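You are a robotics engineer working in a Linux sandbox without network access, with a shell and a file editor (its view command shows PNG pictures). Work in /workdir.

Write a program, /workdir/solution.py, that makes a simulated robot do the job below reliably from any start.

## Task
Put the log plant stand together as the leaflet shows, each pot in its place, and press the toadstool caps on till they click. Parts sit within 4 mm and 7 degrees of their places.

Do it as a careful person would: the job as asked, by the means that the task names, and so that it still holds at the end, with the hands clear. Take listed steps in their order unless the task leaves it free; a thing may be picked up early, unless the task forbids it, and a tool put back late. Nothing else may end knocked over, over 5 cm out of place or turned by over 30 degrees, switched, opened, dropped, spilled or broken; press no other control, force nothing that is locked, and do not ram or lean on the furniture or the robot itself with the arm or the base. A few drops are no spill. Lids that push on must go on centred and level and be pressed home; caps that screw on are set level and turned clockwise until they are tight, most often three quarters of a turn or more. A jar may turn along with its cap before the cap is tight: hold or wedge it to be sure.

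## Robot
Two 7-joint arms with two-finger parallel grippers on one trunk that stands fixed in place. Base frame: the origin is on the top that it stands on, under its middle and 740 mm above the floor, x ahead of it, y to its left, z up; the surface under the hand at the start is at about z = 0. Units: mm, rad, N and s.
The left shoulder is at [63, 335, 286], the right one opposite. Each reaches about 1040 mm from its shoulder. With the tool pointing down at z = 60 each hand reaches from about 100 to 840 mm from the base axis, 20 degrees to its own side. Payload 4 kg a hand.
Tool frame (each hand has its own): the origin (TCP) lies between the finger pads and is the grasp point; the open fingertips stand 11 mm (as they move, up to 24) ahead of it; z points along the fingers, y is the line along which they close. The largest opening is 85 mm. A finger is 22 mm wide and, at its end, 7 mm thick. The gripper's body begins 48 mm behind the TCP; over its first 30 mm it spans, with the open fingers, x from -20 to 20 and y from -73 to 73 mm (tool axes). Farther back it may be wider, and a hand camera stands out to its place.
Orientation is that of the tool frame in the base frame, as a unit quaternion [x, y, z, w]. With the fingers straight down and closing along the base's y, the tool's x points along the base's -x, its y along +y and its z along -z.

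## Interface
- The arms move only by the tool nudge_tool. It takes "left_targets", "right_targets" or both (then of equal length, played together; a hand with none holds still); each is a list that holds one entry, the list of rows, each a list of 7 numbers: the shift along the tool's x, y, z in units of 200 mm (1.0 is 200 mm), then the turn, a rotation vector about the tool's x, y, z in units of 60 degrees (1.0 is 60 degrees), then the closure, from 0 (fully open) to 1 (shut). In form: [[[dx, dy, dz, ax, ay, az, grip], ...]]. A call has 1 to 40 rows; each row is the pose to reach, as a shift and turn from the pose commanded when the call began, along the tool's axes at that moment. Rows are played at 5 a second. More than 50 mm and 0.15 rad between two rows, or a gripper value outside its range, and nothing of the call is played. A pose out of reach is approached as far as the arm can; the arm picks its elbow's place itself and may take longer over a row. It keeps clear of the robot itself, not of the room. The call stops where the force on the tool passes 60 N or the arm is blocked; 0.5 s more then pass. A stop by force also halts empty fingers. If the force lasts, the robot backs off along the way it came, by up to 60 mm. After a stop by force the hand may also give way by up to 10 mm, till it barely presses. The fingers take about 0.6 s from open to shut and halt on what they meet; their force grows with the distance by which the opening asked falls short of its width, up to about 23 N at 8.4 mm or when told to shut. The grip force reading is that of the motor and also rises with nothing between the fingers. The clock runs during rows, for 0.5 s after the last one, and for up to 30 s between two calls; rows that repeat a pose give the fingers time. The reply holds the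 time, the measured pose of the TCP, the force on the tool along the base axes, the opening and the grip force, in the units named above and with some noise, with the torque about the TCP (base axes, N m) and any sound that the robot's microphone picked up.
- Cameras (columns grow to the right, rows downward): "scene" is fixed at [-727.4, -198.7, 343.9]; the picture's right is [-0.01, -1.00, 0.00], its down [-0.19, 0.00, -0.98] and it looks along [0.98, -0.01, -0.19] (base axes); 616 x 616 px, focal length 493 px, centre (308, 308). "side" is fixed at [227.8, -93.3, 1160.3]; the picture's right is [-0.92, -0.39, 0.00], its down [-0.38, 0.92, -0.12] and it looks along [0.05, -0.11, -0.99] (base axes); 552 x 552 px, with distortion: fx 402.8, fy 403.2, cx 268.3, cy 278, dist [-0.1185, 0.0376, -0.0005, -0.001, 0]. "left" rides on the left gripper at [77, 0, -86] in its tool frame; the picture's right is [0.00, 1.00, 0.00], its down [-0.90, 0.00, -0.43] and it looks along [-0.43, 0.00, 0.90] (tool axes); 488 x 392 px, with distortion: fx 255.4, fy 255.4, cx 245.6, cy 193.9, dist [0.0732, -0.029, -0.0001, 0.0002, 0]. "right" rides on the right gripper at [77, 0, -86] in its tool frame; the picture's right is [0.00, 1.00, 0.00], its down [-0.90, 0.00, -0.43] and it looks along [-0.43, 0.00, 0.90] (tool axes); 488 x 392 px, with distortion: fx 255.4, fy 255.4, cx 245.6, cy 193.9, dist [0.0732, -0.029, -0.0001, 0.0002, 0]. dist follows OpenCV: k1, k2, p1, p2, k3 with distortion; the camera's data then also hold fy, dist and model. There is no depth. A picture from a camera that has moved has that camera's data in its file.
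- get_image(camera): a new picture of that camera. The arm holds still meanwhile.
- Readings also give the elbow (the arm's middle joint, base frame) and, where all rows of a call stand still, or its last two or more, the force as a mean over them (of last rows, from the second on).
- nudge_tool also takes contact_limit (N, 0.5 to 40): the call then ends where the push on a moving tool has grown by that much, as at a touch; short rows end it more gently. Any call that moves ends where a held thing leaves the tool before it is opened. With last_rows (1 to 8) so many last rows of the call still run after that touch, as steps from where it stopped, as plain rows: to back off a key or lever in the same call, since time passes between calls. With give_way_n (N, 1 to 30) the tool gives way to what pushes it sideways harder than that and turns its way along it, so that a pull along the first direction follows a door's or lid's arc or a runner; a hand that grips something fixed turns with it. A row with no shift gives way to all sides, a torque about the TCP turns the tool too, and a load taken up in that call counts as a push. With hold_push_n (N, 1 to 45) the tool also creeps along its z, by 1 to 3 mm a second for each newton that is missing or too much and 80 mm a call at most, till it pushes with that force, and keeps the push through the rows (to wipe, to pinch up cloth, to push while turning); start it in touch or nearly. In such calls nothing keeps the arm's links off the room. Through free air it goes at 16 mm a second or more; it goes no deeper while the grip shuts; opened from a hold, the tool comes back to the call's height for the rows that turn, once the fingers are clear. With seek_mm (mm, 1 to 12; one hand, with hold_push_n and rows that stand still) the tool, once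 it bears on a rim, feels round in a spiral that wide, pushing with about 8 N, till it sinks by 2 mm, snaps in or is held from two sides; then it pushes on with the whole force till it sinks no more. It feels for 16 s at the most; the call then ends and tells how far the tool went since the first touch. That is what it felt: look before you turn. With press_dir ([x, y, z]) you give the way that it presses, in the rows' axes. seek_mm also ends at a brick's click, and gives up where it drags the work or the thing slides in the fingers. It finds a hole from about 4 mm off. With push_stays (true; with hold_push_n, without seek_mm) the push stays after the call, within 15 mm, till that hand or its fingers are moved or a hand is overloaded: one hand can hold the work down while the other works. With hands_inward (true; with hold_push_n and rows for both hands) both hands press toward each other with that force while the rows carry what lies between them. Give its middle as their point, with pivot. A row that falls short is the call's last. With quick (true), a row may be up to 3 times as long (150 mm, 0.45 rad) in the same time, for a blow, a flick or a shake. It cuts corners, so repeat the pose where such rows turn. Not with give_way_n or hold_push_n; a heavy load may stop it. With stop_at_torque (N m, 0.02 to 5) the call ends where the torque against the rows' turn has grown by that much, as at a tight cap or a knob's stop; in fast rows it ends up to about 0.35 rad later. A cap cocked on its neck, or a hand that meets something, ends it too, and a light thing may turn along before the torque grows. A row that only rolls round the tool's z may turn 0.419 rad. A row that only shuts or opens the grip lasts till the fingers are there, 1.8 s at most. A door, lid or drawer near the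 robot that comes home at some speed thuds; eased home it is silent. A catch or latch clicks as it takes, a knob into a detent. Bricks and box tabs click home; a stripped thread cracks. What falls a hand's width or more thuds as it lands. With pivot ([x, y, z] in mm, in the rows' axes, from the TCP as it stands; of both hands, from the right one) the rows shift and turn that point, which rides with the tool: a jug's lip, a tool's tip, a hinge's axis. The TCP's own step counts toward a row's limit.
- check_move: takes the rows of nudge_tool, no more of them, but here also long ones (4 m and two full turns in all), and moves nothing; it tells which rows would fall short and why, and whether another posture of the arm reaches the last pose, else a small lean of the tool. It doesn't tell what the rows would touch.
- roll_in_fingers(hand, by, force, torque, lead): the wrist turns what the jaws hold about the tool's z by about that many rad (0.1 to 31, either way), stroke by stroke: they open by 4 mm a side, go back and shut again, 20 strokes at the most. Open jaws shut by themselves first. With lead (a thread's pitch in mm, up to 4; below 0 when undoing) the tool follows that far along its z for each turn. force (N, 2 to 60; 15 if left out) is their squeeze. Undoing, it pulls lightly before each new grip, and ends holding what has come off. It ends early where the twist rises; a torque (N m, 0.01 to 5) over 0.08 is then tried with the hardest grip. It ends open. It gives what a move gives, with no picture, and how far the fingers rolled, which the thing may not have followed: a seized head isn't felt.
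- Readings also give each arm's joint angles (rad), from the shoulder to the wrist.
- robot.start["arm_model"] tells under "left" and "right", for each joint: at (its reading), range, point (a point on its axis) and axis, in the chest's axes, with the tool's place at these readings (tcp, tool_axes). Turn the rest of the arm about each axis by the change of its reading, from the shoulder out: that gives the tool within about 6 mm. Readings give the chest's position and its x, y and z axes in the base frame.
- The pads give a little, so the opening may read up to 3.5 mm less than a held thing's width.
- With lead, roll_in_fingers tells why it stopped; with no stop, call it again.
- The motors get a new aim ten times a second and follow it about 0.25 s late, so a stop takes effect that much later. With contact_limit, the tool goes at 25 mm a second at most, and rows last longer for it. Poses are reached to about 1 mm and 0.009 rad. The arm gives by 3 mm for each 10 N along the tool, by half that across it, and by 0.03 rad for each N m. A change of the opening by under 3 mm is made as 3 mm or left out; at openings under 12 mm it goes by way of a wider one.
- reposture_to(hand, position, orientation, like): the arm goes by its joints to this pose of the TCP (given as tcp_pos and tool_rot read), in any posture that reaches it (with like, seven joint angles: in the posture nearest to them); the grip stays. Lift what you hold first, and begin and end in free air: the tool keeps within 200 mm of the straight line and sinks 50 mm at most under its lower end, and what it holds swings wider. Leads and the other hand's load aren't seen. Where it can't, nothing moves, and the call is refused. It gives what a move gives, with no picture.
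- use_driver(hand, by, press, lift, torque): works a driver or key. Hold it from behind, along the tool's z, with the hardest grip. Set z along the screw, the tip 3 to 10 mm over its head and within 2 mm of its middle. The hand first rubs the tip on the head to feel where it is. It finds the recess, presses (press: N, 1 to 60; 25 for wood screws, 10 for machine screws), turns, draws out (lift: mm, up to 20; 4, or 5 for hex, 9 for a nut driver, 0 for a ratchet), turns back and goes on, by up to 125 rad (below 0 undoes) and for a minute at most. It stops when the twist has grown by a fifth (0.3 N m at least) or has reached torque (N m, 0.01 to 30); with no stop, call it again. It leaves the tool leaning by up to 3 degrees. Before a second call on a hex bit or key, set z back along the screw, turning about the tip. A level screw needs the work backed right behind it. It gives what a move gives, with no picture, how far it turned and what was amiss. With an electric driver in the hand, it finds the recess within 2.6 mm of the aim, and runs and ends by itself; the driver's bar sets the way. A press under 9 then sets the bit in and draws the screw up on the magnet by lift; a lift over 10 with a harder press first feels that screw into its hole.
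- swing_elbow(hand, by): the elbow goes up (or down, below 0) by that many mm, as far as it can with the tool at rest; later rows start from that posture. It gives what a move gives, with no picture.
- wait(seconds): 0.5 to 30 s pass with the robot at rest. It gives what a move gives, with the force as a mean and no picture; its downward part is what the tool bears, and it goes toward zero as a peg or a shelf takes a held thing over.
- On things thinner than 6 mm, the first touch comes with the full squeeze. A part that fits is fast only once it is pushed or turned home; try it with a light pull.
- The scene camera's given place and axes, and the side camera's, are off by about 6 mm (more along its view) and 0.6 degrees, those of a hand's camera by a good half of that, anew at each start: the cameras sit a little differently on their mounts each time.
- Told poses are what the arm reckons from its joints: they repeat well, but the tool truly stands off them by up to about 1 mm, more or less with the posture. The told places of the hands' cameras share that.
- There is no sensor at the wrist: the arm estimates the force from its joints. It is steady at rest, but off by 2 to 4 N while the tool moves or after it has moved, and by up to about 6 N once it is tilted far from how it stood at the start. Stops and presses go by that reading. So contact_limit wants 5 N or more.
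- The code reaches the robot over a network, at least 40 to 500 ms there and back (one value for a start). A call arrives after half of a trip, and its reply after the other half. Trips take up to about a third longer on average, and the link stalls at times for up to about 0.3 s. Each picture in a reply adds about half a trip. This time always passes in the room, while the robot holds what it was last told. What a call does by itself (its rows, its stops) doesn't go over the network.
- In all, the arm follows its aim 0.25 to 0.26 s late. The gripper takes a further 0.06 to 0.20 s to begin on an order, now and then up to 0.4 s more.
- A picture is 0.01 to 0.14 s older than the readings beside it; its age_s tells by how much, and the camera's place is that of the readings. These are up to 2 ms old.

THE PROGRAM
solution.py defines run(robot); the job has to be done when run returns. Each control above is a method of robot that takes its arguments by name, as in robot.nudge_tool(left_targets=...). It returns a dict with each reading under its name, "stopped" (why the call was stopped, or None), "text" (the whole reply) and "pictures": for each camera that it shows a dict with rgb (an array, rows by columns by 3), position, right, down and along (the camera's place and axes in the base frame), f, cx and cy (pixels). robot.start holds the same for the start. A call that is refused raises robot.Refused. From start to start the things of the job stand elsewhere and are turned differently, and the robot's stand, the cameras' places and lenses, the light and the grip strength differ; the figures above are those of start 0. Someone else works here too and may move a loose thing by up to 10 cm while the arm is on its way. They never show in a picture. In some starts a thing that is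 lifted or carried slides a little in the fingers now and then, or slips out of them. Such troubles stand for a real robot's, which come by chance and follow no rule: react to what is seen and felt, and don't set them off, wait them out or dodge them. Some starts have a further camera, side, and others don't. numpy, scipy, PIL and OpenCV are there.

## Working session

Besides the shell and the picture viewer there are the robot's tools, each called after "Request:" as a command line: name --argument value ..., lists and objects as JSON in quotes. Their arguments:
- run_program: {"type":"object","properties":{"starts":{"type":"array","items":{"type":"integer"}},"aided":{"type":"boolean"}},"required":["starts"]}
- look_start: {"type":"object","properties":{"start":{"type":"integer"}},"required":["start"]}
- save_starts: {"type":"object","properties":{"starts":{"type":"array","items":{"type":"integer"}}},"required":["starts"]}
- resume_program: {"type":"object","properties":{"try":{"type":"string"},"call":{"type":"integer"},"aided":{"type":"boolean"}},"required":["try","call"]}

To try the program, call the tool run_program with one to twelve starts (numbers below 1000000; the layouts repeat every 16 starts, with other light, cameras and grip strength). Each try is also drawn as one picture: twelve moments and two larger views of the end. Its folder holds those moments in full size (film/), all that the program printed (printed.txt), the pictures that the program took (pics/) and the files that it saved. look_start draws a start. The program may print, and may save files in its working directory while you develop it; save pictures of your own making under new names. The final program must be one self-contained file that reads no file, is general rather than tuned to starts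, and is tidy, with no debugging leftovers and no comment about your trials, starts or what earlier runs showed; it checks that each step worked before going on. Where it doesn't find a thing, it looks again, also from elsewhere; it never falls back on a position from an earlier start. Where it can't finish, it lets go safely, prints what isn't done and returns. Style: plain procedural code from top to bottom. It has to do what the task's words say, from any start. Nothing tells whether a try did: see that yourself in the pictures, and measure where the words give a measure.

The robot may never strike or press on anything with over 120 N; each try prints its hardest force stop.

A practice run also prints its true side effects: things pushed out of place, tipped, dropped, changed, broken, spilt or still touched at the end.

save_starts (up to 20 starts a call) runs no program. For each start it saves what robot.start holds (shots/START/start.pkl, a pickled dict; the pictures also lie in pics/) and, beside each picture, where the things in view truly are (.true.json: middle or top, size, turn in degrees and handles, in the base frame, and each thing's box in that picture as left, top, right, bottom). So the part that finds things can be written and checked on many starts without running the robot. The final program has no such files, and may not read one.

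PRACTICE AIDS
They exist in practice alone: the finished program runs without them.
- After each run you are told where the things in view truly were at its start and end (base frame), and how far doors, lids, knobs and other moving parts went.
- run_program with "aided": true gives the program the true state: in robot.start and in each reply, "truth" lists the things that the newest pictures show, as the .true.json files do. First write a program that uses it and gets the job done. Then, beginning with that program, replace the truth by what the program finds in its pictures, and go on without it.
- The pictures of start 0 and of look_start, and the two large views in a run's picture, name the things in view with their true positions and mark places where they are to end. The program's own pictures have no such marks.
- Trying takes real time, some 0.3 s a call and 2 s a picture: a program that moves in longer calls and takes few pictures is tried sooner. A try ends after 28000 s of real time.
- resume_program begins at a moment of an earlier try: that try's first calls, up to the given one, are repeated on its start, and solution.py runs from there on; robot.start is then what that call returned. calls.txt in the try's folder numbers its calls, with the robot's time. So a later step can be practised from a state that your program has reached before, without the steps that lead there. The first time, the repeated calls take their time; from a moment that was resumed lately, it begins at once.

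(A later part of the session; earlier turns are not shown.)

```bash
cd /workdir; cat src/p2_move.py src/p4_plan.py
```

```text
# ---------------------------------------------------------------- moving

class Setback(Exception):
    """A step did not go as planned; the text says how."""


def take_readings(job, reply):
    for hand, arm in job.arms.items():
        arm.q = np.array(reply[hand + "_joint angles"])
        arm.position = np.array(reply[hand + "_tcp_pos"])
        arm.rot = Rotation.from_quat(reply[hand + "_tool_rot"]).as_matrix()
        arm.force = np.array(reply[hand + "_ft_force"])
        arm.gap = reply[hand + "_finger_gap"]
    return listen(job, reply)


def listen(job, reply):
    job.clicks += any(line.startswith("heard") and "snap" in line for line in reply["text"].splitlines())
    return reply


def rows_to(arm, position, tool, closure, step=40.0):
    shift = arm.aim_rot.T @ (position - arm.aim)
    turn = Rotation.from_matrix(arm.aim_rot.T @ tool).as_rotvec()
    count = int(min(40, np.ceil(max(1, np.linalg.norm(shift) / step, np.linalg.norm(turn) / 0.12))))
    return [[*map(float, np.append(shift / 200, turn / np.radians(60)) * k / count), closure] for k in range(1, count + 1)]


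def slide(job, arm, position=None, tool=None, closure=None, step=40.0, dwell=0, **options):
    """Moves the tool in a straight line. With options the robot may end it elsewhere."""
    position = arm.aim if position is None else position
    tool = arm.aim_rot if tool is None else tool
    arm.closure = arm.closure if closure is None else float(closure)
    rows = rows_to(arm, position, tool, arm.closure, step)
    rows += [rows[-1]] * min(dwell, 40 - len(rows))
    reply = take_readings(job, job.robot.nudge_tool(**{arm.hand + "_targets": [rows]}, **options))
    ended_elsewhere = reply["stopped"] or "out of reach" in reply["text"] or "hold_push_n" in options
    arm.aim, arm.aim_rot = (arm.position, arm.rot) if ended_elsewhere else (position, tool)
    return reply


def move(job, arm, position, tool=None, **options):
    """A straight move that has to arrive, with whatever the hand holds."""
    reply = slide(job, arm, position, tool, **options)
    if has_lost(arm) or "left the tool" in reply["text"] or np.linalg.norm(arm.position - position) > 4:
        raise Setback(reply["stopped"] or "the %s hand did not get where it was sent" % arm.hand)


def rise(job, arm):
    move(job, arm, np.append(arm.aim[:2], max(arm.clear_z, arm.aim[2])))


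def has_lost(arm):
    return arm.held is not None and arm.gap < SHAPES[arm.held.kind]["width"] / 3


def closure_for(gap):
    return float(np.clip(1 - gap / 85, 0, 1))


def between(a, b, step):
    return a + np.linspace(0, 1, 3 + int(np.abs(b - a).sum() / step))[:, None] * (b - a)


def get_on(free, a, b):
    """The last free posture on each of the straight ways from a to b, and whether that is the way's end."""
    a, b = np.broadcast_arrays(np.atleast_2d(a), b)
    count = np.ceil(np.abs(b - a).sum(1) / 0.06) + 1
    done, going = np.zeros(len(a)), np.arange(len(a))
    while len(going):
        shares = np.minimum((done[going, None] + np.arange(1, 13)) / count[going, None], 1)
        q = a[going, None] + shares[..., None] * (b - a)[going, None]
        steps = np.cumprod(free(q.reshape(-1, 7)).reshape(-1, 12), 1).sum(1)
        done[going] += steps
        going = going[(steps == 12) & (done[going] < count[going])]
    return a + np.minimum(done / count, 1)[:, None] * (b - a), done >= count


def find_path(job, arm, goal, alone=False):
    """Postures from the present one to the goal, between which the arm can go straight by its joints.

    Routes are grown from both ends till they meet: first upward, then ever farther afield and less upright."""
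    balls = hand_balls(arm.gap, arm.held)
    ends = np.array([arm.q, goal])
    tcp, tool, _, _ = forward(arm, ends)
    end_gaps = np.minimum(clearance(job, arm, ends, balls, alone), TRAVEL_MARGIN)
    if end_gaps[1] < -3:
        return None
    least_down = min(0.72, *(-tool[:, 2, 2] - 0.05))

    def free(q):
        from_ends = np.abs(q[:, None] - ends).max(-1)
        needed = np.minimum((end_gaps - 3 + 40 * from_ends).min(1), TRAVEL_MARGIN)
        return (clearance(job, arm, q, balls, alone) >= needed) & (-forward(arm, q)[1][:, 2, 2] >= least_down)

    if get_on(free, *ends)[1][0]:
        return [goal]
    trees = [[[end]] for end in ends]
    for turn in range(70):
        side = turn % 2
        own, others = (np.array([route[-1] for route in tree]) for tree in (trees[side], trees[1 - side]))
        if turn < 2:
            aims = follow(arm, own[[0] * 4], tcp[side] + np.outer([40, 80, 130, 190], UP), tool[side], 6)[0]
        else:
            a, b = (heads[job.random.integers(len(heads), size=12)] for heads in (own, others))
            aims = job.random.normal(a + job.random.random((12, 1)) * (b - a), min(0.08 * turn, 1))
            least_down -= 0.15 * (turn > 5)
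        aims = np.clip(aims, arm.low + 0.08, arm.high - 0.08)
        starts = joint_distance(aims[:, None], own).argmin(1)
        grown, arrived = get_on(free, own[starts], aims)
        grown = np.where(arrived[:, None], grown, 0.7 * grown + 0.3 * own[starts])
        meets = joint_distance(grown[:, None], others).argmin(1)
        answers, met = get_on(free, others[meets], grown)
        routes = [trees[side][i] + [q] + trees[1 - side][k][::-1] for i, q, k in zip(starts[met], grown[met], meets[met])]
        if routes:
            route = min(routes, key=lambda route: joint_distance(np.array(route[1:]), route[:-1]).sum())
            return shortened(free, shortened(free, route[::1 if side else -1])[::-1])[1:]
        trees[side] += [trees[side][i] + [q] for i, q in zip(starts, grown) if joint_distance(q, own[i]) > 0.03]
        trees[1 - side] += [trees[1 - side][k] + [q] for k, q in zip(meets, answers) if joint_distance(q, others[k]) > 0.1]
    return None


def shortened(free, route):
    """The route with its corners cut."""
    stops = np.vstack([np.linspace(a, b, 4)[1:] for a, b in zip(route, route[1:])])
    short, ahead = [route[0]], 0
    while ahead < len(stops):
        ahead += 1 + np.flatnonzero(get_on(free, short[-1], stops[ahead:])[1]).max(initial=0)
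        short.append(stops[ahead - 1])
    return short


def travel(job, arm, goal, then=()):
    """Takes the arm to a posture, if there is a way. The other arm makes way for that and for the postures that follow."""
    path = find_path(job, arm, goal, alone=True)
    if path is None:
        return False
    way = np.vstack([between(a, b, 0.5) for a, b in zip([arm.q] + path, path)] + list(then))
    make_way(job, arm, way)
    gaps = arms_apart(arm, way, hand_balls(arm.gap, arm.held), other_arm(job, arm))
    if gaps.min() < 55:
        path = find_path(job, arm, goal) if gaps[-1] > 20 else None
    if path is not None:
        run_path(job, arm, path)
    return path is not None


def run_path(job, arm, path):
    last, arm.clear_z = arm.q, 0.0
    for corner in path:
        for t in np.linspace(0, 1, 2 + int(np.abs(corner - last).max() / 0.7))[1:]:
            q = last + t * (corner - last)
            tcp, tool = (a[0] for a in forward(arm, q)[:2])
            try:
                reply = job.robot.reposture_to(hand=arm.hand, position=tcp.tolist(), like=q.tolist(),
                                               orientation=Rotation.from_matrix(tool).as_quat().tolist())
            except job.robot.Refused as refusal:
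                raise Setback("the %s arm can't go there: %s" % (arm.hand, refusal))
            take_readings(job, reply)
            arm.aim, arm.aim_rot = (arm.position, arm.rot) if reply["stopped"] else (tcp, tool)
            if reply["stopped"] or has_lost(arm):
                raise Setback(reply["stopped"] or "the %s left the hand" % arm.held.kind)
        last = corner


def joint_distance(a, b):
    return np.linalg.norm((a - b) * JOINT_WEIGHTS, axis=-1)


def make_way(job, arm, way):
    """Moves the idle arm aside if it would hamper the other in these postures."""
    idle = other_arm(job, arm)
    busy, radii = arm_balls(arm, way, hand_balls(arm.gap, arm.held))
    balls = hand_balls(idle.gap, idle.held)

    def room_left(q):
        centres = arm_balls(idle, q, balls)
        return np.min([ball_gap(*centres, one[None], radii) for one in busy], 0)

    now = room_left(idle.q)[0]
    if now > 65:
        return
    side, yaw, reach = (a.ravel() for a in np.meshgrid(np.radians(np.arange(0, 360, 20)), YAWS[::6], [260, 380]))
    positions = idle.shoulder * [1, 1, 0] + np.column_stack([reach * np.cos(side), reach * np.sin(side), 0 * side + 380])
    q = postures(idle, positions, tool_down(side + yaw), np.radians([0, -30, 30]))[0]
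    q = q[np.argsort(joint_distance(q, idle.q))][:900]
    q = q[(clearance(job, idle, q, balls) > TRAVEL_MARGIN) & (joint_room(idle, q) > 0.25)]
    gaps = room_left(q)
    cost = joint_distance(q, idle.q) - np.minimum(gaps, 160) / 50 + np.maximum(70 - gaps, 0) / 4
    for i in np.argsort(cost)[:12:3]:
        path = find_path(job, idle, q[i]) if gaps[i] > now + 5 else None
        if path is not None:
            return run_path(job, idle, path)


def bring_camera(job, arms, spots, tools, height):
    """Brings a hand's camera to the handiest of these views: of a spot, from a height, with the tool so turned."""
    sights = tools @ FREE_SIGHT
    eyes = spots + sights * ((height - spots[..., 2]) / sights[:, 2])[:, None]
    options = []
    for arm in arms:
        q, _ = postures(arm, eyes - tools @ CAMERA_AT, tools)
        q = q[np.argsort(joint_distance(q, arm.q))][:400]
        if len(q):
            gaps = clearance(job, arm, q, hand_balls(arm.gap, arm.held), alone=True)
            cost = joint_distance(q, arm.q) + 3 * np.maximum(0.3 - joint_room(arm, q), 0) - np.minimum(gaps, 40) / 40
            options += [(cost[i], arm, q[i]) for i in np.flatnonzero(gaps > 15)]
    for _, arm, goal in sorted(options, key=lambda option: option[0])[:12:4]:
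        if travel(job, arm, goal):
            return arm
    return None


# ---------------------------------------------------------------- choosing grips

def open_gap(kind):
    return SHAPES[kind]["width"] + 14


def pad_reach(cosine):
    """How far a fingertip reaches past the point that it pinches, along a line at this cosine to the finger."""
    return 6 * np.abs(cosine) + 11 * np.sqrt(np.maximum(1 - cosine ** 2, 0))


def over_floor(gap, positions, tools, floor):
    """These TCP positions, raised where the fingertips, at this opening, would touch the floor."""
    down = -tools[..., 2, 2]
    lowest = floor + 1 + pad_reach(down) + (tip_ahead(gap) - 6) * down
    return positions + np.maximum(lowest - positions[..., 2], 0)[..., None] * UP


def floor_of(part):
    return part.foot[2] - foot_height(part.kind, part.axis)


def grip_positions(part, tools):
    """Where the TCP stands when the fingers, turned like this, hold the part."""
    shape, fingers = SHAPES[part.kind], tools[..., 2]
    pinch = part.foot + (shape["grip"] + pad_reach(fingers @ part.axis))[..., None] * part.axis
    return over_floor(shape["width"], pinch - (tip_ahead(shape["width"]) - 6) * fingers, tools, floor_of(part))


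def set_positions(held, places, tools):
    """Where the TCP stands when the held part rests on these places."""
    feet = places + foot_height(held.kind, tools.reshape(-1, 3, 3)[0] @ held.axis) * UP
    return over_floor(SHAPES[held.kind]["width"], feet - tools @ held.foot, tools, places[..., 2])


def in_hand(part, position, tool):
    """The part in the tool's frame; the jaws turn it square to their line of closing."""
    return make_part(part.kind, (part.foot - position) @ tool, unit(part.axis @ tool * [1, 0, 1]))


def held_part(arm):
    return make_part(arm.held.kind, arm.position + arm.rot @ arm.held.foot, arm.rot @ arm.held.axis)


def righting_tilt(axis):
    """The tool's tilt that stands a part with this axis in the hand upright, or the nearest, and what then lacks."""
    wanted = np.arctan2(axis[..., 0], -axis[..., 2])
    tilt = np.clip(wanted, TILTS.min(), TILTS.max())
    return tilt, np.abs(wanted - tilt)


def approaches(job, arm, positions, tools, balls, held_balls, part):
    """Ways straight down to these poses at a part: each has its postures at the top and the bottom, and a cost."""
    but = [part, job.slab] if to_slab(job, positions[0] * [1, 1, 0]) < 0 else [part]
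    both = np.vstack([balls, held_balls])
    gaps = np.array([hand_clearance(job, positions + h * UP, tools, balls if h < 90 else both, -100, but) for h in HEIGHTS])
    gaps[0, hand_clearance(job, positions, tools, balls, 0, [part]) < -1.5] = -1
    least = np.minimum.accumulate(gaps)
    best = np.argmax(np.minimum(gaps, 18) - HEIGHTS[:, None] / 40 - 100 * (least <= 0) - 500 * (HEIGHTS[:, None] < 90), 0)
    lifts, gaps = HEIGHTS[best], least[best, np.arange(len(best))]
    sight = positions[:, None] + np.linspace(0.35, 0.8, 4)[:, None] * (tools @ CAMERA_AT)[:, None]
    hidden = to_work(job, sight, but).min(1) < 8
    usable = np.flatnonzero(gaps > 0)
    tops, which = postures(arm, positions[usable] + lifts[usable, None] * UP, tools[usable])
    which = usable[which]
    q, gap, room = tops, gaps[which], joint_room(arm, tops)
    for share in (1, 0.66, 0.33, -0.05):
        if not len(q):
            break
        q, reached = follow(arm, q, positions[which] + share * lifts[which, None] * UP, tools[which], 3)
        room = np.minimum(room, joint_room(arm, q))
        gap = np.minimum(gap, arm_clearance(job, arm, q, both, alone=True))
        good = reached & (room > 0.07) & (gap > 0) & (np.abs(q[:, 3]) > 0.3)
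        q, tops, which, gap, room = q[good], tops[good], which[good], gap[good], room[good]
    cost = 6 * np.exp(-gap / 7) + 10 * np.maximum(0.3 - room, 0) + lifts[which] / 150 + 3 * hidden[which]
    cost += job.unease * job.random.random(len(positions))[which]
    return [SimpleNamespace(arm=arm, part=part, top=tops[k], bottom=q[k], position=positions[i], tool=tools[i], lift=lifts[i], cost=cost[k])
            for k, i in enumerate(which)]


def ways_to_take(job, arm, part, tilt):
    tools = tool_down(YAWS + np.arctan2(part.axis[1], part.axis[0]), tilt)
    tools = tools[np.abs(tools[:, :, 1] @ part.axis) < 0.27]
    positions = grip_positions(part, tools)
    holding = hand_balls(SHAPES[part.kind]["width"], in_hand(part, positions[0], tools[0]))
    return approaches(job, arm, positions, tools, hand_balls(open_gap(part.kind)), holding, part)


def ways_to_set(job, arm, held, places, part=None, righted=1.0):
    """Ways to stand the held part on one of these places, with the tool leant by this share of what rights the part."""
    tools = tool_down(np.tile(YAWS, len(places)), righted * righting_tilt(held.axis)[0])
    positions = set_positions(held, np.repeat(places, len(YAWS), 0), tools)
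    holding = hand_balls(SHAPES[held.kind]["width"], held)
    return approaches(job, arm, positions, tools, hand_balls(open_gap(held.kind)), holding, part)


def total_cost(way):
    return way.cost + 0.7 * joint_distance(way.top, way.arm.q)


def plan_grips(job, parts, seat=None):
    """Ways to take one of these parts so that the same hand can stand it on the seat, or else on the table."""
    plans = []
    for tilt in TILTS if seat is None else TILTS[:5]:
        if seat is not None and plans and min(map(total_cost, plans)) < 4 + 4 * abs(tilt):
            break
        for part in parts:
            for arm in job.arms.values():
                takes = ways_to_take(job, arm, part, tilt)
                if takes and seat is not None:
                    puts = ways_to_set(job, arm, in_hand(part, takes[0].position, takes[0].tool), seat[None], part)
                    tops, costs = np.array([put.top for put in puts]), np.array([put.cost for put in puts])
                    takes = takes if puts else []
                for take in takes:
                    put_tilt, lacking = righting_tilt(part.axis @ take.tool)
                    take.cost += 2 * (abs(tilt) + tilt ** 2 + put_tilt ** 4) + 25 * lacking
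                    take.cost += 0 if seat is None else (joint_distance(take.top, tops) + costs).min()
                plans += takes
    return plans


def ways_to_press(job, cap):
    """Ways to bring shut fingertips down on a cap."""
    ways = []
    for tilt in TILTS[:7]:
        tools = tool_down(YAWS, tilt)
        positions = cap.foot + (SHAPES["cap"]["height"] + 7 * abs(np.sin(tilt))) * UP - tip_ahead(0) * tools[:, :, 2]
        for arm in job.arms.values():
            ways += approaches(job, arm, positions, tools, hand_balls(0), hand_balls(0), cap)
        if ways:
            break
    return ways


def ways_to_push(job, part):
    """Ways to set shut fingertips beside a part, each with a stroke that pushes it out to where it has more room."""
    own, shut, middle = np.array(part_balls(part)), hand_balls(0), middle_of(part)
    but = [part, job.slab] if floor_of(part) > SLAB_TOP / 2 else [part]
    ways = []
    for yaw, heading in zip(YAWS, ring(len(YAWS))):
        centres = own[:, :3] + np.outer([0, 10, 20, 35, 55], heading)[:, None]
        room = (np.minimum.reduce([to_work(job, centres, but), to_room(job, centres), to_robot(job, centres)]) - own[:, 3]).min(1)
        if room.min() < min(room[0], 5) - 2.5:
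            continue
        tools = tool_down(yaw + np.repeat(YAWS[::6], 5), np.tile(TILTS[:5], 4))
        behind = np.max((middle - own[:, :3]) @ heading + own[:, 3]) + 19
        tips = middle * [1, 1, 0] - behind * heading
        positions = over_floor(0, tips - (tip_ahead(0) - 6) * tools[:, :, 2], tools, floor_of(part) + 2)
        stroke = 65 * heading
        clear = np.min([hand_clearance(job, positions + t * stroke, tools, shut, 0, but) for t in (0.25, 0.5, 0.75, 1)], 0) > 0
        for arm in job.arms.values() if clear.any() else ():
            for way in approaches(job, arm, positions[clear], tools[clear], shut, shut, None):
                way.stroke, way.cost = stroke, way.cost - min(room[-1], 45) / 3
                ways.append(way)
    return [way for way in sorted(ways, key=total_cost)[:100] if can_slide(job, way.arm, way.bottom, way.position + way.stroke, way.tool)]


def can_slide(job, arm, q, position, tool):
    q, reached = follow(arm, q, position, tool, 6)
    return reached[0] and joint_room(arm, q)[0] > 0.05 and arm_clearance(job, arm, q, hand_balls(0), alone=True)[0] > 0


def gets_hemmed_in(job, part):
    """Whether the stand, once built up to this part's turn, would leave the fingers no good way to it."""
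    turn = max(step for step, (kind, _, _) in enumerate(STEPS) if kind == part.kind)
    later = SimpleNamespace(**vars(job))
    later.parts, later.unease = [make_part(STEPS[step][0], seat_of(job, step)) for step in range(turn)], 0
    ways = (way for tilt in TILTS[:7] for arm in job.arms.values() for way in ways_to_take(later, arm, part, tilt))
    return to_slab(job, part.foot) < 170 and not any(way.cost < 6 for way in ways)


def free_places(job):
    """Some places on the table that are near the slab and well clear of everything."""
    cells = table_cells(job, 30, 480, -690) + 10 * UP
    room = np.minimum.reduce([to_work(job, cells), to_room(job, cells) - 40, to_robot(job, cells) - 50])
    worth = np.minimum(room, 130) - 0.25 * np.linalg.norm(cells[:, :2] - job.slab[:2], axis=1) + job.random.normal(0, 25, len(cells))
    return cells[np.argsort(np.where(room > 65, -worth, 1000 - room))[:16]] * [1, 1, 0]
```

```bash
cd /workdir; cat src/p6_job.py; cat dev/spy.py; cat dev/e9.py
```

```text
# ---------------------------------------------------------------- handling the parts

def go_over(job, ways, gap=None):
    """Takes an arm to the top of the best of these ways that it can get to, and gives that way; else None."""
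    ways = sorted(ways, key=total_cost)
    for _ in range(5):
        if not ways:
            break
        way = ways[0]
        if gap is not None and abs(way.arm.gap - gap) > 3:
            slide(job, way.arm, closure=closure_for(gap))
        if travel(job, way.arm, way.top, [way.bottom]):
            way.arm.clear_z = way.position[2] + way.lift
            return way
        ways = [other for other in ways if other.arm is not way.arm or joint_distance(other.top, way.top) > 0.8]
    return None


def sight(job, arm, part):
    """Makes sure that a loose part is near the hand, and brings its pose up to date; tells whether it is as thought."""
    fit = best_pose(job, part, [look(job, arm.hand)])
    if not is_there(fit):
        raise Setback("the %s is not where it was" % part.kind)
    as_thought = fit.axis @ part.axis > 0.94 and np.linalg.norm(middle_of(fit) - middle_of(part)) < 8
    part.foot, part.axis = fit.foot, fit.axis
    return as_thought


def fit_held(job, arm, view, freedom):
    return fit_part(job, held_part(arm), [view], [np.ones_like(view.free)], freedom)


def take(job, way):
    """Goes down on a part, looking at it on the way, grips it, measures it in the fingers and lifts it."""
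    arm, part = way.arm, way.part
    over_part = min(hull_of(part)[:, 2].max() + 36 - way.position[2], way.lift)
    for height, pace in ((over_part, {}), (0, GENTLY), (0, GENTLY)):
        if not sight(job, arm, part):
            return rise(job, arm)
        target = grip_positions(part, way.tool) + height * UP
        if np.linalg.norm(target - arm.aim) > 1.5:
            move(job, arm, target, way.tool, **pace)
    slide(job, arm, closure=1)
    if abs(arm.gap - SHAPES[part.kind]["width"]) > 5:
        slide(job, arm, closure=closure_for(open_gap(part.kind)))
        raise Setback("the fingers missed the %s" % part.kind)
    forget(job, part)
    arm.held = in_hand(part, arm.position, arm.rot)
    arm.held.foot[1] = 0
    fit = fit_held(job, arm, look(job, arm.hand), resting_freedom(part, 2))
    if fit.edges > 0.25:
        arm.held = in_hand(fit, arm.position, arm.rot)
    rise(job, arm)


def push_clear(job, parts):
    """Pushes one of these parts, which the fingers don't get round, out into the open; tells whether it could."""
    way = go_over(job, [way for part in parts for way in ways_to_push(job, part)], 0)
    if way is None:
        return False
    job.stale = True
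    move(job, way.arm, way.position + 45 * UP, way.tool)
    move(job, way.arm, way.position, **GENTLY)
    slide(job, way.arm, way.position + way.stroke, step=3, contact_limit=8)
    move(job, way.arm, way.position)
    rise(job, way.arm)
    return True


def fetch(job, step):
    """Takes a part for this step. First, though, what is in the way, has fallen or is badly placed is put elsewhere."""
    loose = [part for part in job.parts if part.step is None]
    strays = [part for part in loose if to_slab(job, middle_of(part) * [1, 1, 0]) < 0]
    hemmed_in = [part for part in loose if part.kind != STEPS[step][0] and gets_hemmed_in(job, part)]
    wanted = [part for part in loose if part.kind == STEPS[step][0]]
    standing = [part for part in wanted if part.axis[2] > 0.99]
    for parts, errand in ((strays, None), (hemmed_in, None), (standing, step), (wanted, None)):
        way = parts and go_over(job, plan_grips(job, parts, None if errand is None else seat_of(job, errand)),
                                max(open_gap(part.kind) for part in parts))
        if way:
            way.arm.errand = errand
            return take(job, way)
        if errand is None and push_clear(job, parts):
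            return
    raise Setback("no hand gets at the %s" % STEPS[step][0])


def check_hold(job, arm, view):
    """Measures how the held part has slid in the fingers; tells whether it is still held as it was taken."""
    if has_lost(arm):
        raise Setback("the %s left the hand" % arm.held.kind)
    slid = fit_held(job, arm, view, [[0, 0, 8, 0, 0, 0]])
    pad = np.array([[*(5 * arm.rot[:, 0]), 0, 0, 0], [*(6 * arm.rot[:, 2]), 0, 0, 0], [0, 0, 0, *(0.15 * arm.rot[:, 1])]])
    turned = fit_held(job, arm, view, pad)
    best = turned if turned.merit > slid.merit + 0.3 else slid
    if best.edges > 0.25:
        arm.held = in_hand(best, arm.position, arm.rot)
    return best is slid


def release(job, arm):
    slide(job, arm, closure=closure_for(open_gap(arm.held.kind)))
    if arm.gap < SHAPES[arm.held.kind]["width"] + 8:
        take_readings(job, job.robot.wait(seconds=1))
    arm.held = None
    rise(job, arm)


def stands_off(job, arm, step):
    """How far the held part is above its seat."""
    check_hold(job, arm, look(job, arm.hand))
    return held_part(arm).foot[2] - seat_of(job, step)[2]


def seat(job, arm):
    """Carries the held part over its seat, feels it down onto it, lets go and sees that it sits."""
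    step, kind = arm.errand, arm.held.kind
    way = None
    if step in open_steps(job) and abs(arm.gap - SHAPES[kind]["width"]) < 5:
        way = go_over(job, ways_to_set(job, arm, arm.held, seat_of(job, step)[None]))
    if way is None:
        arm.errand = None
        return
    for height, doubt in ((SHAPES[kind]["socket"] + 14, 2), (None, 1)):
        view = look(job, arm.hand)
        if not check_hold(job, arm, view) or track_slab(job, [view], doubt) > 8:
            return rise(job, arm)
        target = set_positions(arm.held, seat_of(job, step), way.tool)
        move(job, arm, np.append(target[:2], arm.aim[2]) if height is None else target + height * UP, way.tool)
    clicks = job.clicks
    slide(job, arm, target - 5 * UP, step=4, contact_limit=6)
    slide(job, arm, np.append(arm.aim[:2], target[2] - 5), step=2, contact_limit=10 if kind == "cap" else 14)
    if stands_off(job, arm, step) > 3.5:
        slide(job, arm, dwell=10, hold_push_n=10, seek_mm=4, press_dir=(-UP @ arm.aim_rot).tolist())
        if stands_off(job, arm, step) > 3.5:
            arm.errand = None
            raise Setback("the %s did not go onto its seat" % kind)
    part = make_part(kind, seat_of(job, step), UP, step)
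    job.parts.append(part)
    release(job, arm)
    part.clicked = job.clicks > clicks
    view = look(job, arm.hand)
    track_slab(job, [view], 2)
    if not is_seated(job, part, [view]):
        raise Setback("the %s doesn't seem to sit on its seat" % kind)
    job.unease = 0


def set_down(job, arm):
    """Stands the held part on a free place of the table; if it can't be turned far enough, it topples upright."""
    check_hold(job, arm, look(job, arm.hand))
    for righted in (1, 1, 0.9, 0.75, 0.4, 0):
        way = go_over(job, ways_to_set(job, arm, arm.held, free_places(job), righted=righted))
        if way is not None:
            break
    else:
        raise Setback("there is no place to set the %s down" % arm.held.kind)
    move(job, arm, way.position + 25 * UP, way.tool)
    slide(job, arm, way.position - 3 * UP, step=3, contact_limit=7)
    if has_lost(arm):
        raise Setback("the %s left the hand" % arm.held.kind)
    part = make_part(arm.held.kind, middle_of(held_part(arm)) * [1, 1, 0])
    job.parts.append(part)
    release(job, arm)
    sight(job, arm, part)


def press(job, cap):
    """Presses a cap with shut fingertips, a little harder each time, till it clicks."""
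    way = go_over(job, ways_to_press(job, cap), 0)
    if way is None:
        raise Setback("no hand gets at the cap")
    arm, offset = way.arm, way.position - cap.foot
    move(job, arm, way.position + 25 * UP, way.tool)
    view = look(job, arm.hand)
    if track_slab(job, [view], 1) > 8:
        return rise(job, arm)
    if not is_seated(job, cap, [view]):
        raise Setback("the cap is not on its stalk")
    move(job, arm, cap.foot + offset + 8 * UP, way.tool)
    clicks, at_rest = job.clicks, arm.force[2]
    slide(job, arm, cap.foot + offset - 3 * UP, step=2, contact_limit=10)
    for _ in range(7):
        if job.clicks > clicks or arm.force[2] - at_rest > 36 or arm.position[2] < (cap.foot + offset)[2] - 7:
            break
        slide(job, arm, arm.aim - 2.5 * UP)
    rise(job, arm)
    cap.clicked, cap.presses = job.clicks > clicks, cap.presses + 1
    job.stale = not cap.clicked and cap.presses == 1


# ---------------------------------------------------------------- the job

def next_step(job):
    """The first of the leaflet's steps that is left and can be done, or None."""
    loose = [part.kind for part in job.parts if part.step is None]
    steps = [step for step in open_steps(job) if STEPS[step][0] in loose]
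    steps += [cap.step for cap in job.parts if cap.kind == "cap" and cap.step is not None and not cap.clicked and cap.presses < 3]
    return min((step for step in steps if job.tries[step] < MOST_TRIES), default=None)


def advance(job):
    """Does the next thing that is to be done; False when nothing is left."""
    holder = next((arm for arm in job.arms.values() if arm.held is not None), None)
    step = next_step(job)
    if not job.ready:
        get_bearings(job)
        job.ready, job.stale, job.unease = True, False, 0
    elif job.stale or (holder is None and step is None and not job.checked):
        take_stock(job)
        job.stale, job.checked = False, holder is None
    elif holder is not None and holder.errand is None:
        set_down(job, holder)
    elif holder is not None:
        job.tries[holder.errand] += 1
        seat(job, holder)
    elif step is not None:
        job.tries[step] += 1
        job.checked = False
        cap = next((part for part in job.parts if part.step == step), None)
        fetch(job, step) if cap is None else press(job, cap)
    else:
        return False
    return True


def recover(job):
    """After a setback: lets things come to rest and takes the hands up and clear."""
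    job.stale, job.unease = True, job.unease + 1
    take_readings(job, job.robot.wait(seconds=2))
    for arm in job.arms.values():
        if has_lost(arm):
            arm.held = None
        if arm.clear_z > arm.position[2] + 4:
            slide(job, arm, np.append(arm.aim[:2], arm.clear_z))


def let_go(job, arm):
    """Lowers what a hand still holds till it rests, opens, and goes back up."""
    arm.clear_z = arm.aim[2]
    for _ in range(3):
        if slide(job, arm, np.append(arm.aim[:2], max(arm.aim[2] - 190, 10)), step=5, contact_limit=7)["stopped"]:
            break
    slide(job, arm, closure=closure_for(open_gap(arm.held.kind)))
    slide(job, arm, np.append(arm.aim[:2], arm.clear_z))


def run(robot):
    job = SimpleNamespace(
        robot=robot, arms={hand: make_arm(robot.start, hand) for hand in HANDS}, random=np.random.default_rng(0),
        models={kind: make_model(shape["profile"]) for kind, shape in SHAPES.items()},
        leaflet=None, wall=None, wall_doubt=0.07, floor=130, slab=None, parts=[],
        ready=False, stale=False, checked=False, unease=0, clicks=0, tries=[0] * len(STEPS))
    take_readings(job, robot.start)
    for arm in job.arms.values():
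        arm.aim, arm.aim_rot = arm.position, arm.rot
    for _ in range(150):
        try:
            if job.unease > 15 or not advance(job):
                break
        except Setback as setback:
            print("Setback:", setback)
            recover(job)
    for arm in job.arms.values():
        if arm.held is not None:
            let_go(job, arm)
    done = [part.step for part in job.parts if part.kind != "cap" or part.clicked]
    undone = ["%s (%s peg)" % STEPS[step][:2] for step in range(len(STEPS)) if step not in done]
    print("Not done: " + ", ".join(undone) if undone else "The plant stand is put together.")


# ================================================================ development wrapper
import pickle,time,traceback,sys
KIND={'toadstool stalk':'stalk','toadstool cap':'cap','log saucer':'saucer'}
LOG=[]; G=SimpleNamespace(job=None,stage='',keep=False)
np.set_printoptions(linewidth=220,suppress=True,precision=2)
class Spy:
    def __init__(s,robot): s.r=robot; s.start=robot.start; s.Refused=robot.Refused; s.last=robot.start; s.truth=robot.start.get('truth'); s.n=0
    def __getattr__(s,name):
        f=getattr(s.r,name)
        def call(**kw):
            s.n+=1
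            try: r=f(**kw)
            except s.Refused as e:
                print('REFUSED',s.n,name,e); raise
            if 'truth' in r: s.truth=r['truth']
            if 'time_s' in r:
                s.last=r
                h=kw.get('hand') or ('left' if 'left_targets' in kw else 'right')
                extra=[l for l in r['text'].split('\n') if not l.startswith(('stopped','time_s','left_','right_','chest','left joints','right joints'))]
                opt={k:v for k,v in kw.items() if k not in('left_targets','right_targets','hand','position','orientation','like','press_dir')}
                dq=np.abs(np.array(kw['like'])-r[h+'_joint angles']).max().round(2) if 'like' in kw else ''
                print('   ',s.n,name[:5],h[0],r['time_s'],r[h+'_tcp_pos'],'F',r[h+'_ft_force'],'gap',r[h+'_finger_gap'],r[h+'_finger_force'],dq,opt or '',extra or '','STOP '+r['stopped'].replace('the force on the tool changed by as much as was asked','contact')[:90].split('; the commanded')[0] if r['stopped'] else '')
            elif name=='get_image':
                j=G.job; cam=kw['camera']
                if 'heard' in r['text']: print('HEARD IN PICTURE',r['text'])
                state=None if j is None else pickle.dumps(dict(parts=j.parts,slab=j.slab,leaflet=j.leaflet,wall=j.wall,arms={h:dict(mount=a.mount,white=a.white,held=a.held) for h,a in j.arms.items()}))
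                p=dict(r['pictures'][cam]); p.pop('rgb') if not G.keep else None
                LOG.append(dict(n=s.n,sum=int(r['pictures'][cam]['rgb'].sum()),pic=p,cam=cam,tag=G.stage,state=state,read={k:v for k,v in s.last.items() if k not in('pictures','truth','arm_model')},truth=r.get('truth')))
            return r
        return call
def true_of(kind,middle):
    T=[t for t in G.job.robot.truth or [] if KIND.get(t['name'],t['name'])==kind]
    if not T: return ''
    t=min(T,key=lambda t:np.linalg.norm(np.array(t['centre'])-middle))
    return 'err %s tilt %s'%((middle-t['centre']).round(1),t['tilt'])
def say_part(p):
    s='%s mid %s tilt %.0f'%(p.kind,middle_of(p).round(0),np.degrees(np.arccos(np.clip(p.axis[2],-1,1))))
    if hasattr(p,'merit'): s+=' e%.2f c%.2f s%.1f'%(p.edges,p.colours,p.seen)
    return s+' '+true_of(p.kind,middle_of(p))
def hook(name,before=None,after=None,stage=False):
    f=globals()[name]
    def g(*a,**k):
        old=G.stage
        if stage: G.stage=name
        if before: before(*a,**k)
        t=time.process_time()
        try: r=f(*a,**k)
        finally: G.stage=old
        if after: after(r,time.process_time()-t,*a,**k)
        return r
    globals()[name]=g
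def slab_err(pose):
    for t in G.job.robot.truth or []:
        if 'slab' in t['name']:
            d=(pose-[*t['centre'][:2],np.radians(t['yaw'])])*[1,1,57.3]; d[2]=(d[2]+180)%360-180; return d.round(1)
def set_job(job): G.job=job
hook('advance',before=set_job)
for nm in ('get_bearings','take_stock','set_down','press','survey','look_round','find_leaflet','recover'): hook(nm,before=lambda *a,nm=nm,**k:print('>>',nm,'pic',len(LOG)),stage=True)
hook('fetch',before=lambda job,step:print('>> fetch',step,STEPS[step],'pic',len(LOG)),stage=True)
hook('seat',before=lambda job,arm:print('>> seat',arm.errand,arm.hand,'pic',len(LOG)),stage=True)
hook('go_over',after=lambda w,t,job,ways,*a:print('  way',len(ways),None if w is None else (w.arm.hand,'tilt',round(float(np.degrees(righting_tilt(UP@w.tool)[0]))),'cost',round(float(w.cost),1),'lift',int(w.lift)),'cpu %.1f'%t))
hook('plan_grips',after=lambda r,t,*a:print('  plan_grips',len(r),'cpu %.1f'%t))
hook('fit_slab',after=lambda f,t,*a,**k:print('  slab',f.pose.round(2),'err',slab_err(f.pose),'n',f.counts.astype(int),'sh',f.shares,'cpu %.1f'%t,*(['\n    strains',f.strains.round(1),'mounts',(f.mounts/[1,1,1,.003,.003,.003]).round(1).tolist()] if k.get('calibrate') else [])))
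hook('search_flat',after=lambda r,t,*a:print('  search_flat',r[0].round(2),round(float(r[1]),2),'cpu %.1f'%t))
hook('candidates',after=lambda r,t,job,views,fallen:print('  candidates fallen' if fallen else '  candidates',len(views),'cpu %.1f'%t,*['\n      '+say_part(p) for p in r[:(8 if fallen else 17)]]))
hook('search_parts',after=lambda r,t,job,views,vis:print('  FOUND cpu %.1f missing'%t,missing_kinds(job),'visited',np.round(vis[-1:]),'hunches',np.round(r[:3]).tolist(),*['\n      '+say_part(p) for p in job.parts if p.step is None and p.axis[2]<0.99]))
hook('is_seated',after=lambda r,t,job,part,views:print('  is_seated',r,say_part(part)))
hook('sight',after=lambda r,t,job,arm,part:None if r else print('  SIGHT changed',say_part(part)))
hook('best_pose',after=lambda r,t,job,part,views:print('    best moved',(middle_of(r)-middle_of(part)).round(1),say_part(r)) if len(views)==1 or r.axis[2]<1 else None)
_fit=fit_part
def fit_part(job,part,views,masks,freedom,*a):
    r=_fit(job,part,views,masks,freedom,*a)
    if sys._getframe(1).f_code.co_name =='fit_held' or sys._getframe(2).f_code.co_name=='is_seated': print('    fit',len(freedom),'moved',(middle_of(r)-middle_of(part)).round(1),say_part(r))
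    return r
_run=run
def run(robot):
    t=time.time(); c=time.process_time()
    try: _run(Spy(robot))
    except Exception: print('CRASH',traceback.format_exc())
    import resource; print('REAL %.0f CPU %.0f pics %d MB %d'%(time.time()-t,time.process_time()-c,len(LOG),resource.getrusage(0).ru_maxrss/1024))
    pickle.dump(LOG,open('log.pkl','wb')); print('\n'*3000)


def run(robot):
    t=time.time(); robot=Spy(robot)
    job = SimpleNamespace(
        robot=robot, arms={hand: make_arm(robot.start, hand) for hand in HANDS}, random=np.random.default_rng(int(abs(robot.start['left_joint angles'][0]*1e3)+robot.start['pictures']['left']['rgb'].sum())),
        models={kind: make_model(shape["profile"]) for kind, shape in SHAPES.items()},
        leaflet=None, wall=None, wall_doubt=0.07, floor=130, slab=None, parts=[],
        ready=False, stale=False, checked=False, unease=0, clicks=0, tries=[0] * len(STEPS))
    G.job=job; take_readings(job, robot.start); R=job.random
    for arm in job.arms.values(): arm.aim, arm.aim_rot = arm.position, arm.rot
    try:
        for k in range(3):
            try: get_bearings(job); break
            except Setback as e: print('Setback',e); recover(job)
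        job.unease=0
        kinds=['stalk','cap','saucer',R.choice(['short log','medium log','tall log']),R.choice(['blue pot','white pot','orange pot'])]
        for kind in kinds:
            parts=[p for p in job.parts if p.kind==kind]
            part=parts[R.integers(len(parts))]
            try:
                if kind=='saucer' or 'pot' in kind:
                    t0,ri=((75,-0.6),(45,-1))[int(R.random()<0.4)] if kind=='saucer' else (45,-0.8)
                    way=go_over(job,[w for p in parts for arm in job.arms.values() for w in ways_to_take(job,arm,p,np.radians(t0))],open_gap(kind))
                    if way is None: continue
                    take(job,way); arm=way.arm
                    if arm.held is None: continue
                    way=go_over(job,ways_to_set(job,arm,arm.held,free_places(job),righted=ri))
                    if way is None: set_down(job,arm); continue
                    move(job, arm, way.position + 25 * UP, way.tool); slide(job, arm, way.position - 3 * UP, step=3, contact_limit=7)
                    part=held_part(arm); print('LAYING',say_part(part)); job.parts.append(part); release(job,arm); continue
                way=go_over(job,plan_grips(job,[part]),open_gap(kind))
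                if way is None: continue
                take(job,way); arm=way.arm
                if arm.held is None: continue
                for k in range(12):
                    lean=R.uniform(0.6,1.2) if kind in('cap','saucer') else R.uniform(0.3,0.7)
                    tool=arm.aim_rot@Rotation.from_rotvec([0,lean*R.choice([-1,1,1]),0]).as_matrix(); pos=arm.aim+[0,0,R.uniform(0,40)]
                    q=arm.q; good=True
                    for s in np.linspace(0,1,7)[1:]:
                        q,ok=follow(arm,q,arm.aim+s*(pos-arm.aim),arm.aim_rot@Rotation.from_rotvec(s*Rotation.from_matrix(arm.aim_rot.T@tool).as_rotvec()).as_matrix())
                        good&=bool(ok[0] and joint_room(arm,q)[0]>0.1 and clearance(job,arm,q,hand_balls(85,arm.held))[0]>10)
                    if good: slide(job,arm,pos,tool); break
                print('DROPPING',kind,middle_of(held_part(arm)).round(),'lean',np.degrees(np.arccos(held_part(arm).axis[2])).round())
                slide(job,arm,closure=0); arm.held=None; take_readings(job,robot.wait(seconds=2))
            except Setback as e: print('Setback',e); recover(job)
            if not any(part is p for p in job.parts): job.parts.append(part)
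        job.stale=True; job.unease=0; print('RECOVERY',robot.last['time_s']); skip=[]; pushes=0
        for k in range(22):
            if robot.last['time_s']>1300: break
            try:
                holder=next((a for a in job.arms.values() if a.held is not None),None)
                fallen=[p for p in job.parts if p.axis[2]<0.99 and p.kind not in skip]
                if job.stale and holder is None: take_stock(job); job.stale=False
                elif holder is not None: set_down(job,holder); print('  SET',say_part(job.parts[-1]))
                elif fallen:
                    print('>> fetch',say_part(fallen[0]),'pic',len(LOG)); G.stage='fetch'
                    way=go_over(job,plan_grips(job,fallen[:1]),open_gap(fallen[0].kind))
                    if way: print('  take tilt',np.degrees(righting_tilt(UP@way.tool)[0]).round()); take(job,way)
                    elif push_clear(job,fallen[:1]): print('PUSHED'); pushes+=1
                    else: print('STUCK'); skip.append(fallen[0].kind)
                else: break
            except Setback as e: print('Setback',e); recover(job)
        print('ENDED',robot.last['time_s'],missing_kinds(job),[say_part(p) for p in job.parts if p.axis[2]<0.99])
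        if not pushes:
            try: part=job.parts[R.integers(len(job.parts))]; print('TEST PUSH',say_part(part),push_clear(job,[part])); look(job,'left'); look(job,'right')
            except Setback as e: print('Setback',e); recover(job)
    except Exception: print('CRASH',traceback.format_exc())
    print('REAL %.0f'%(time.time()-t)); pickle.dump(LOG,open('log.pkl','wb')); print('\n'*3000)
```

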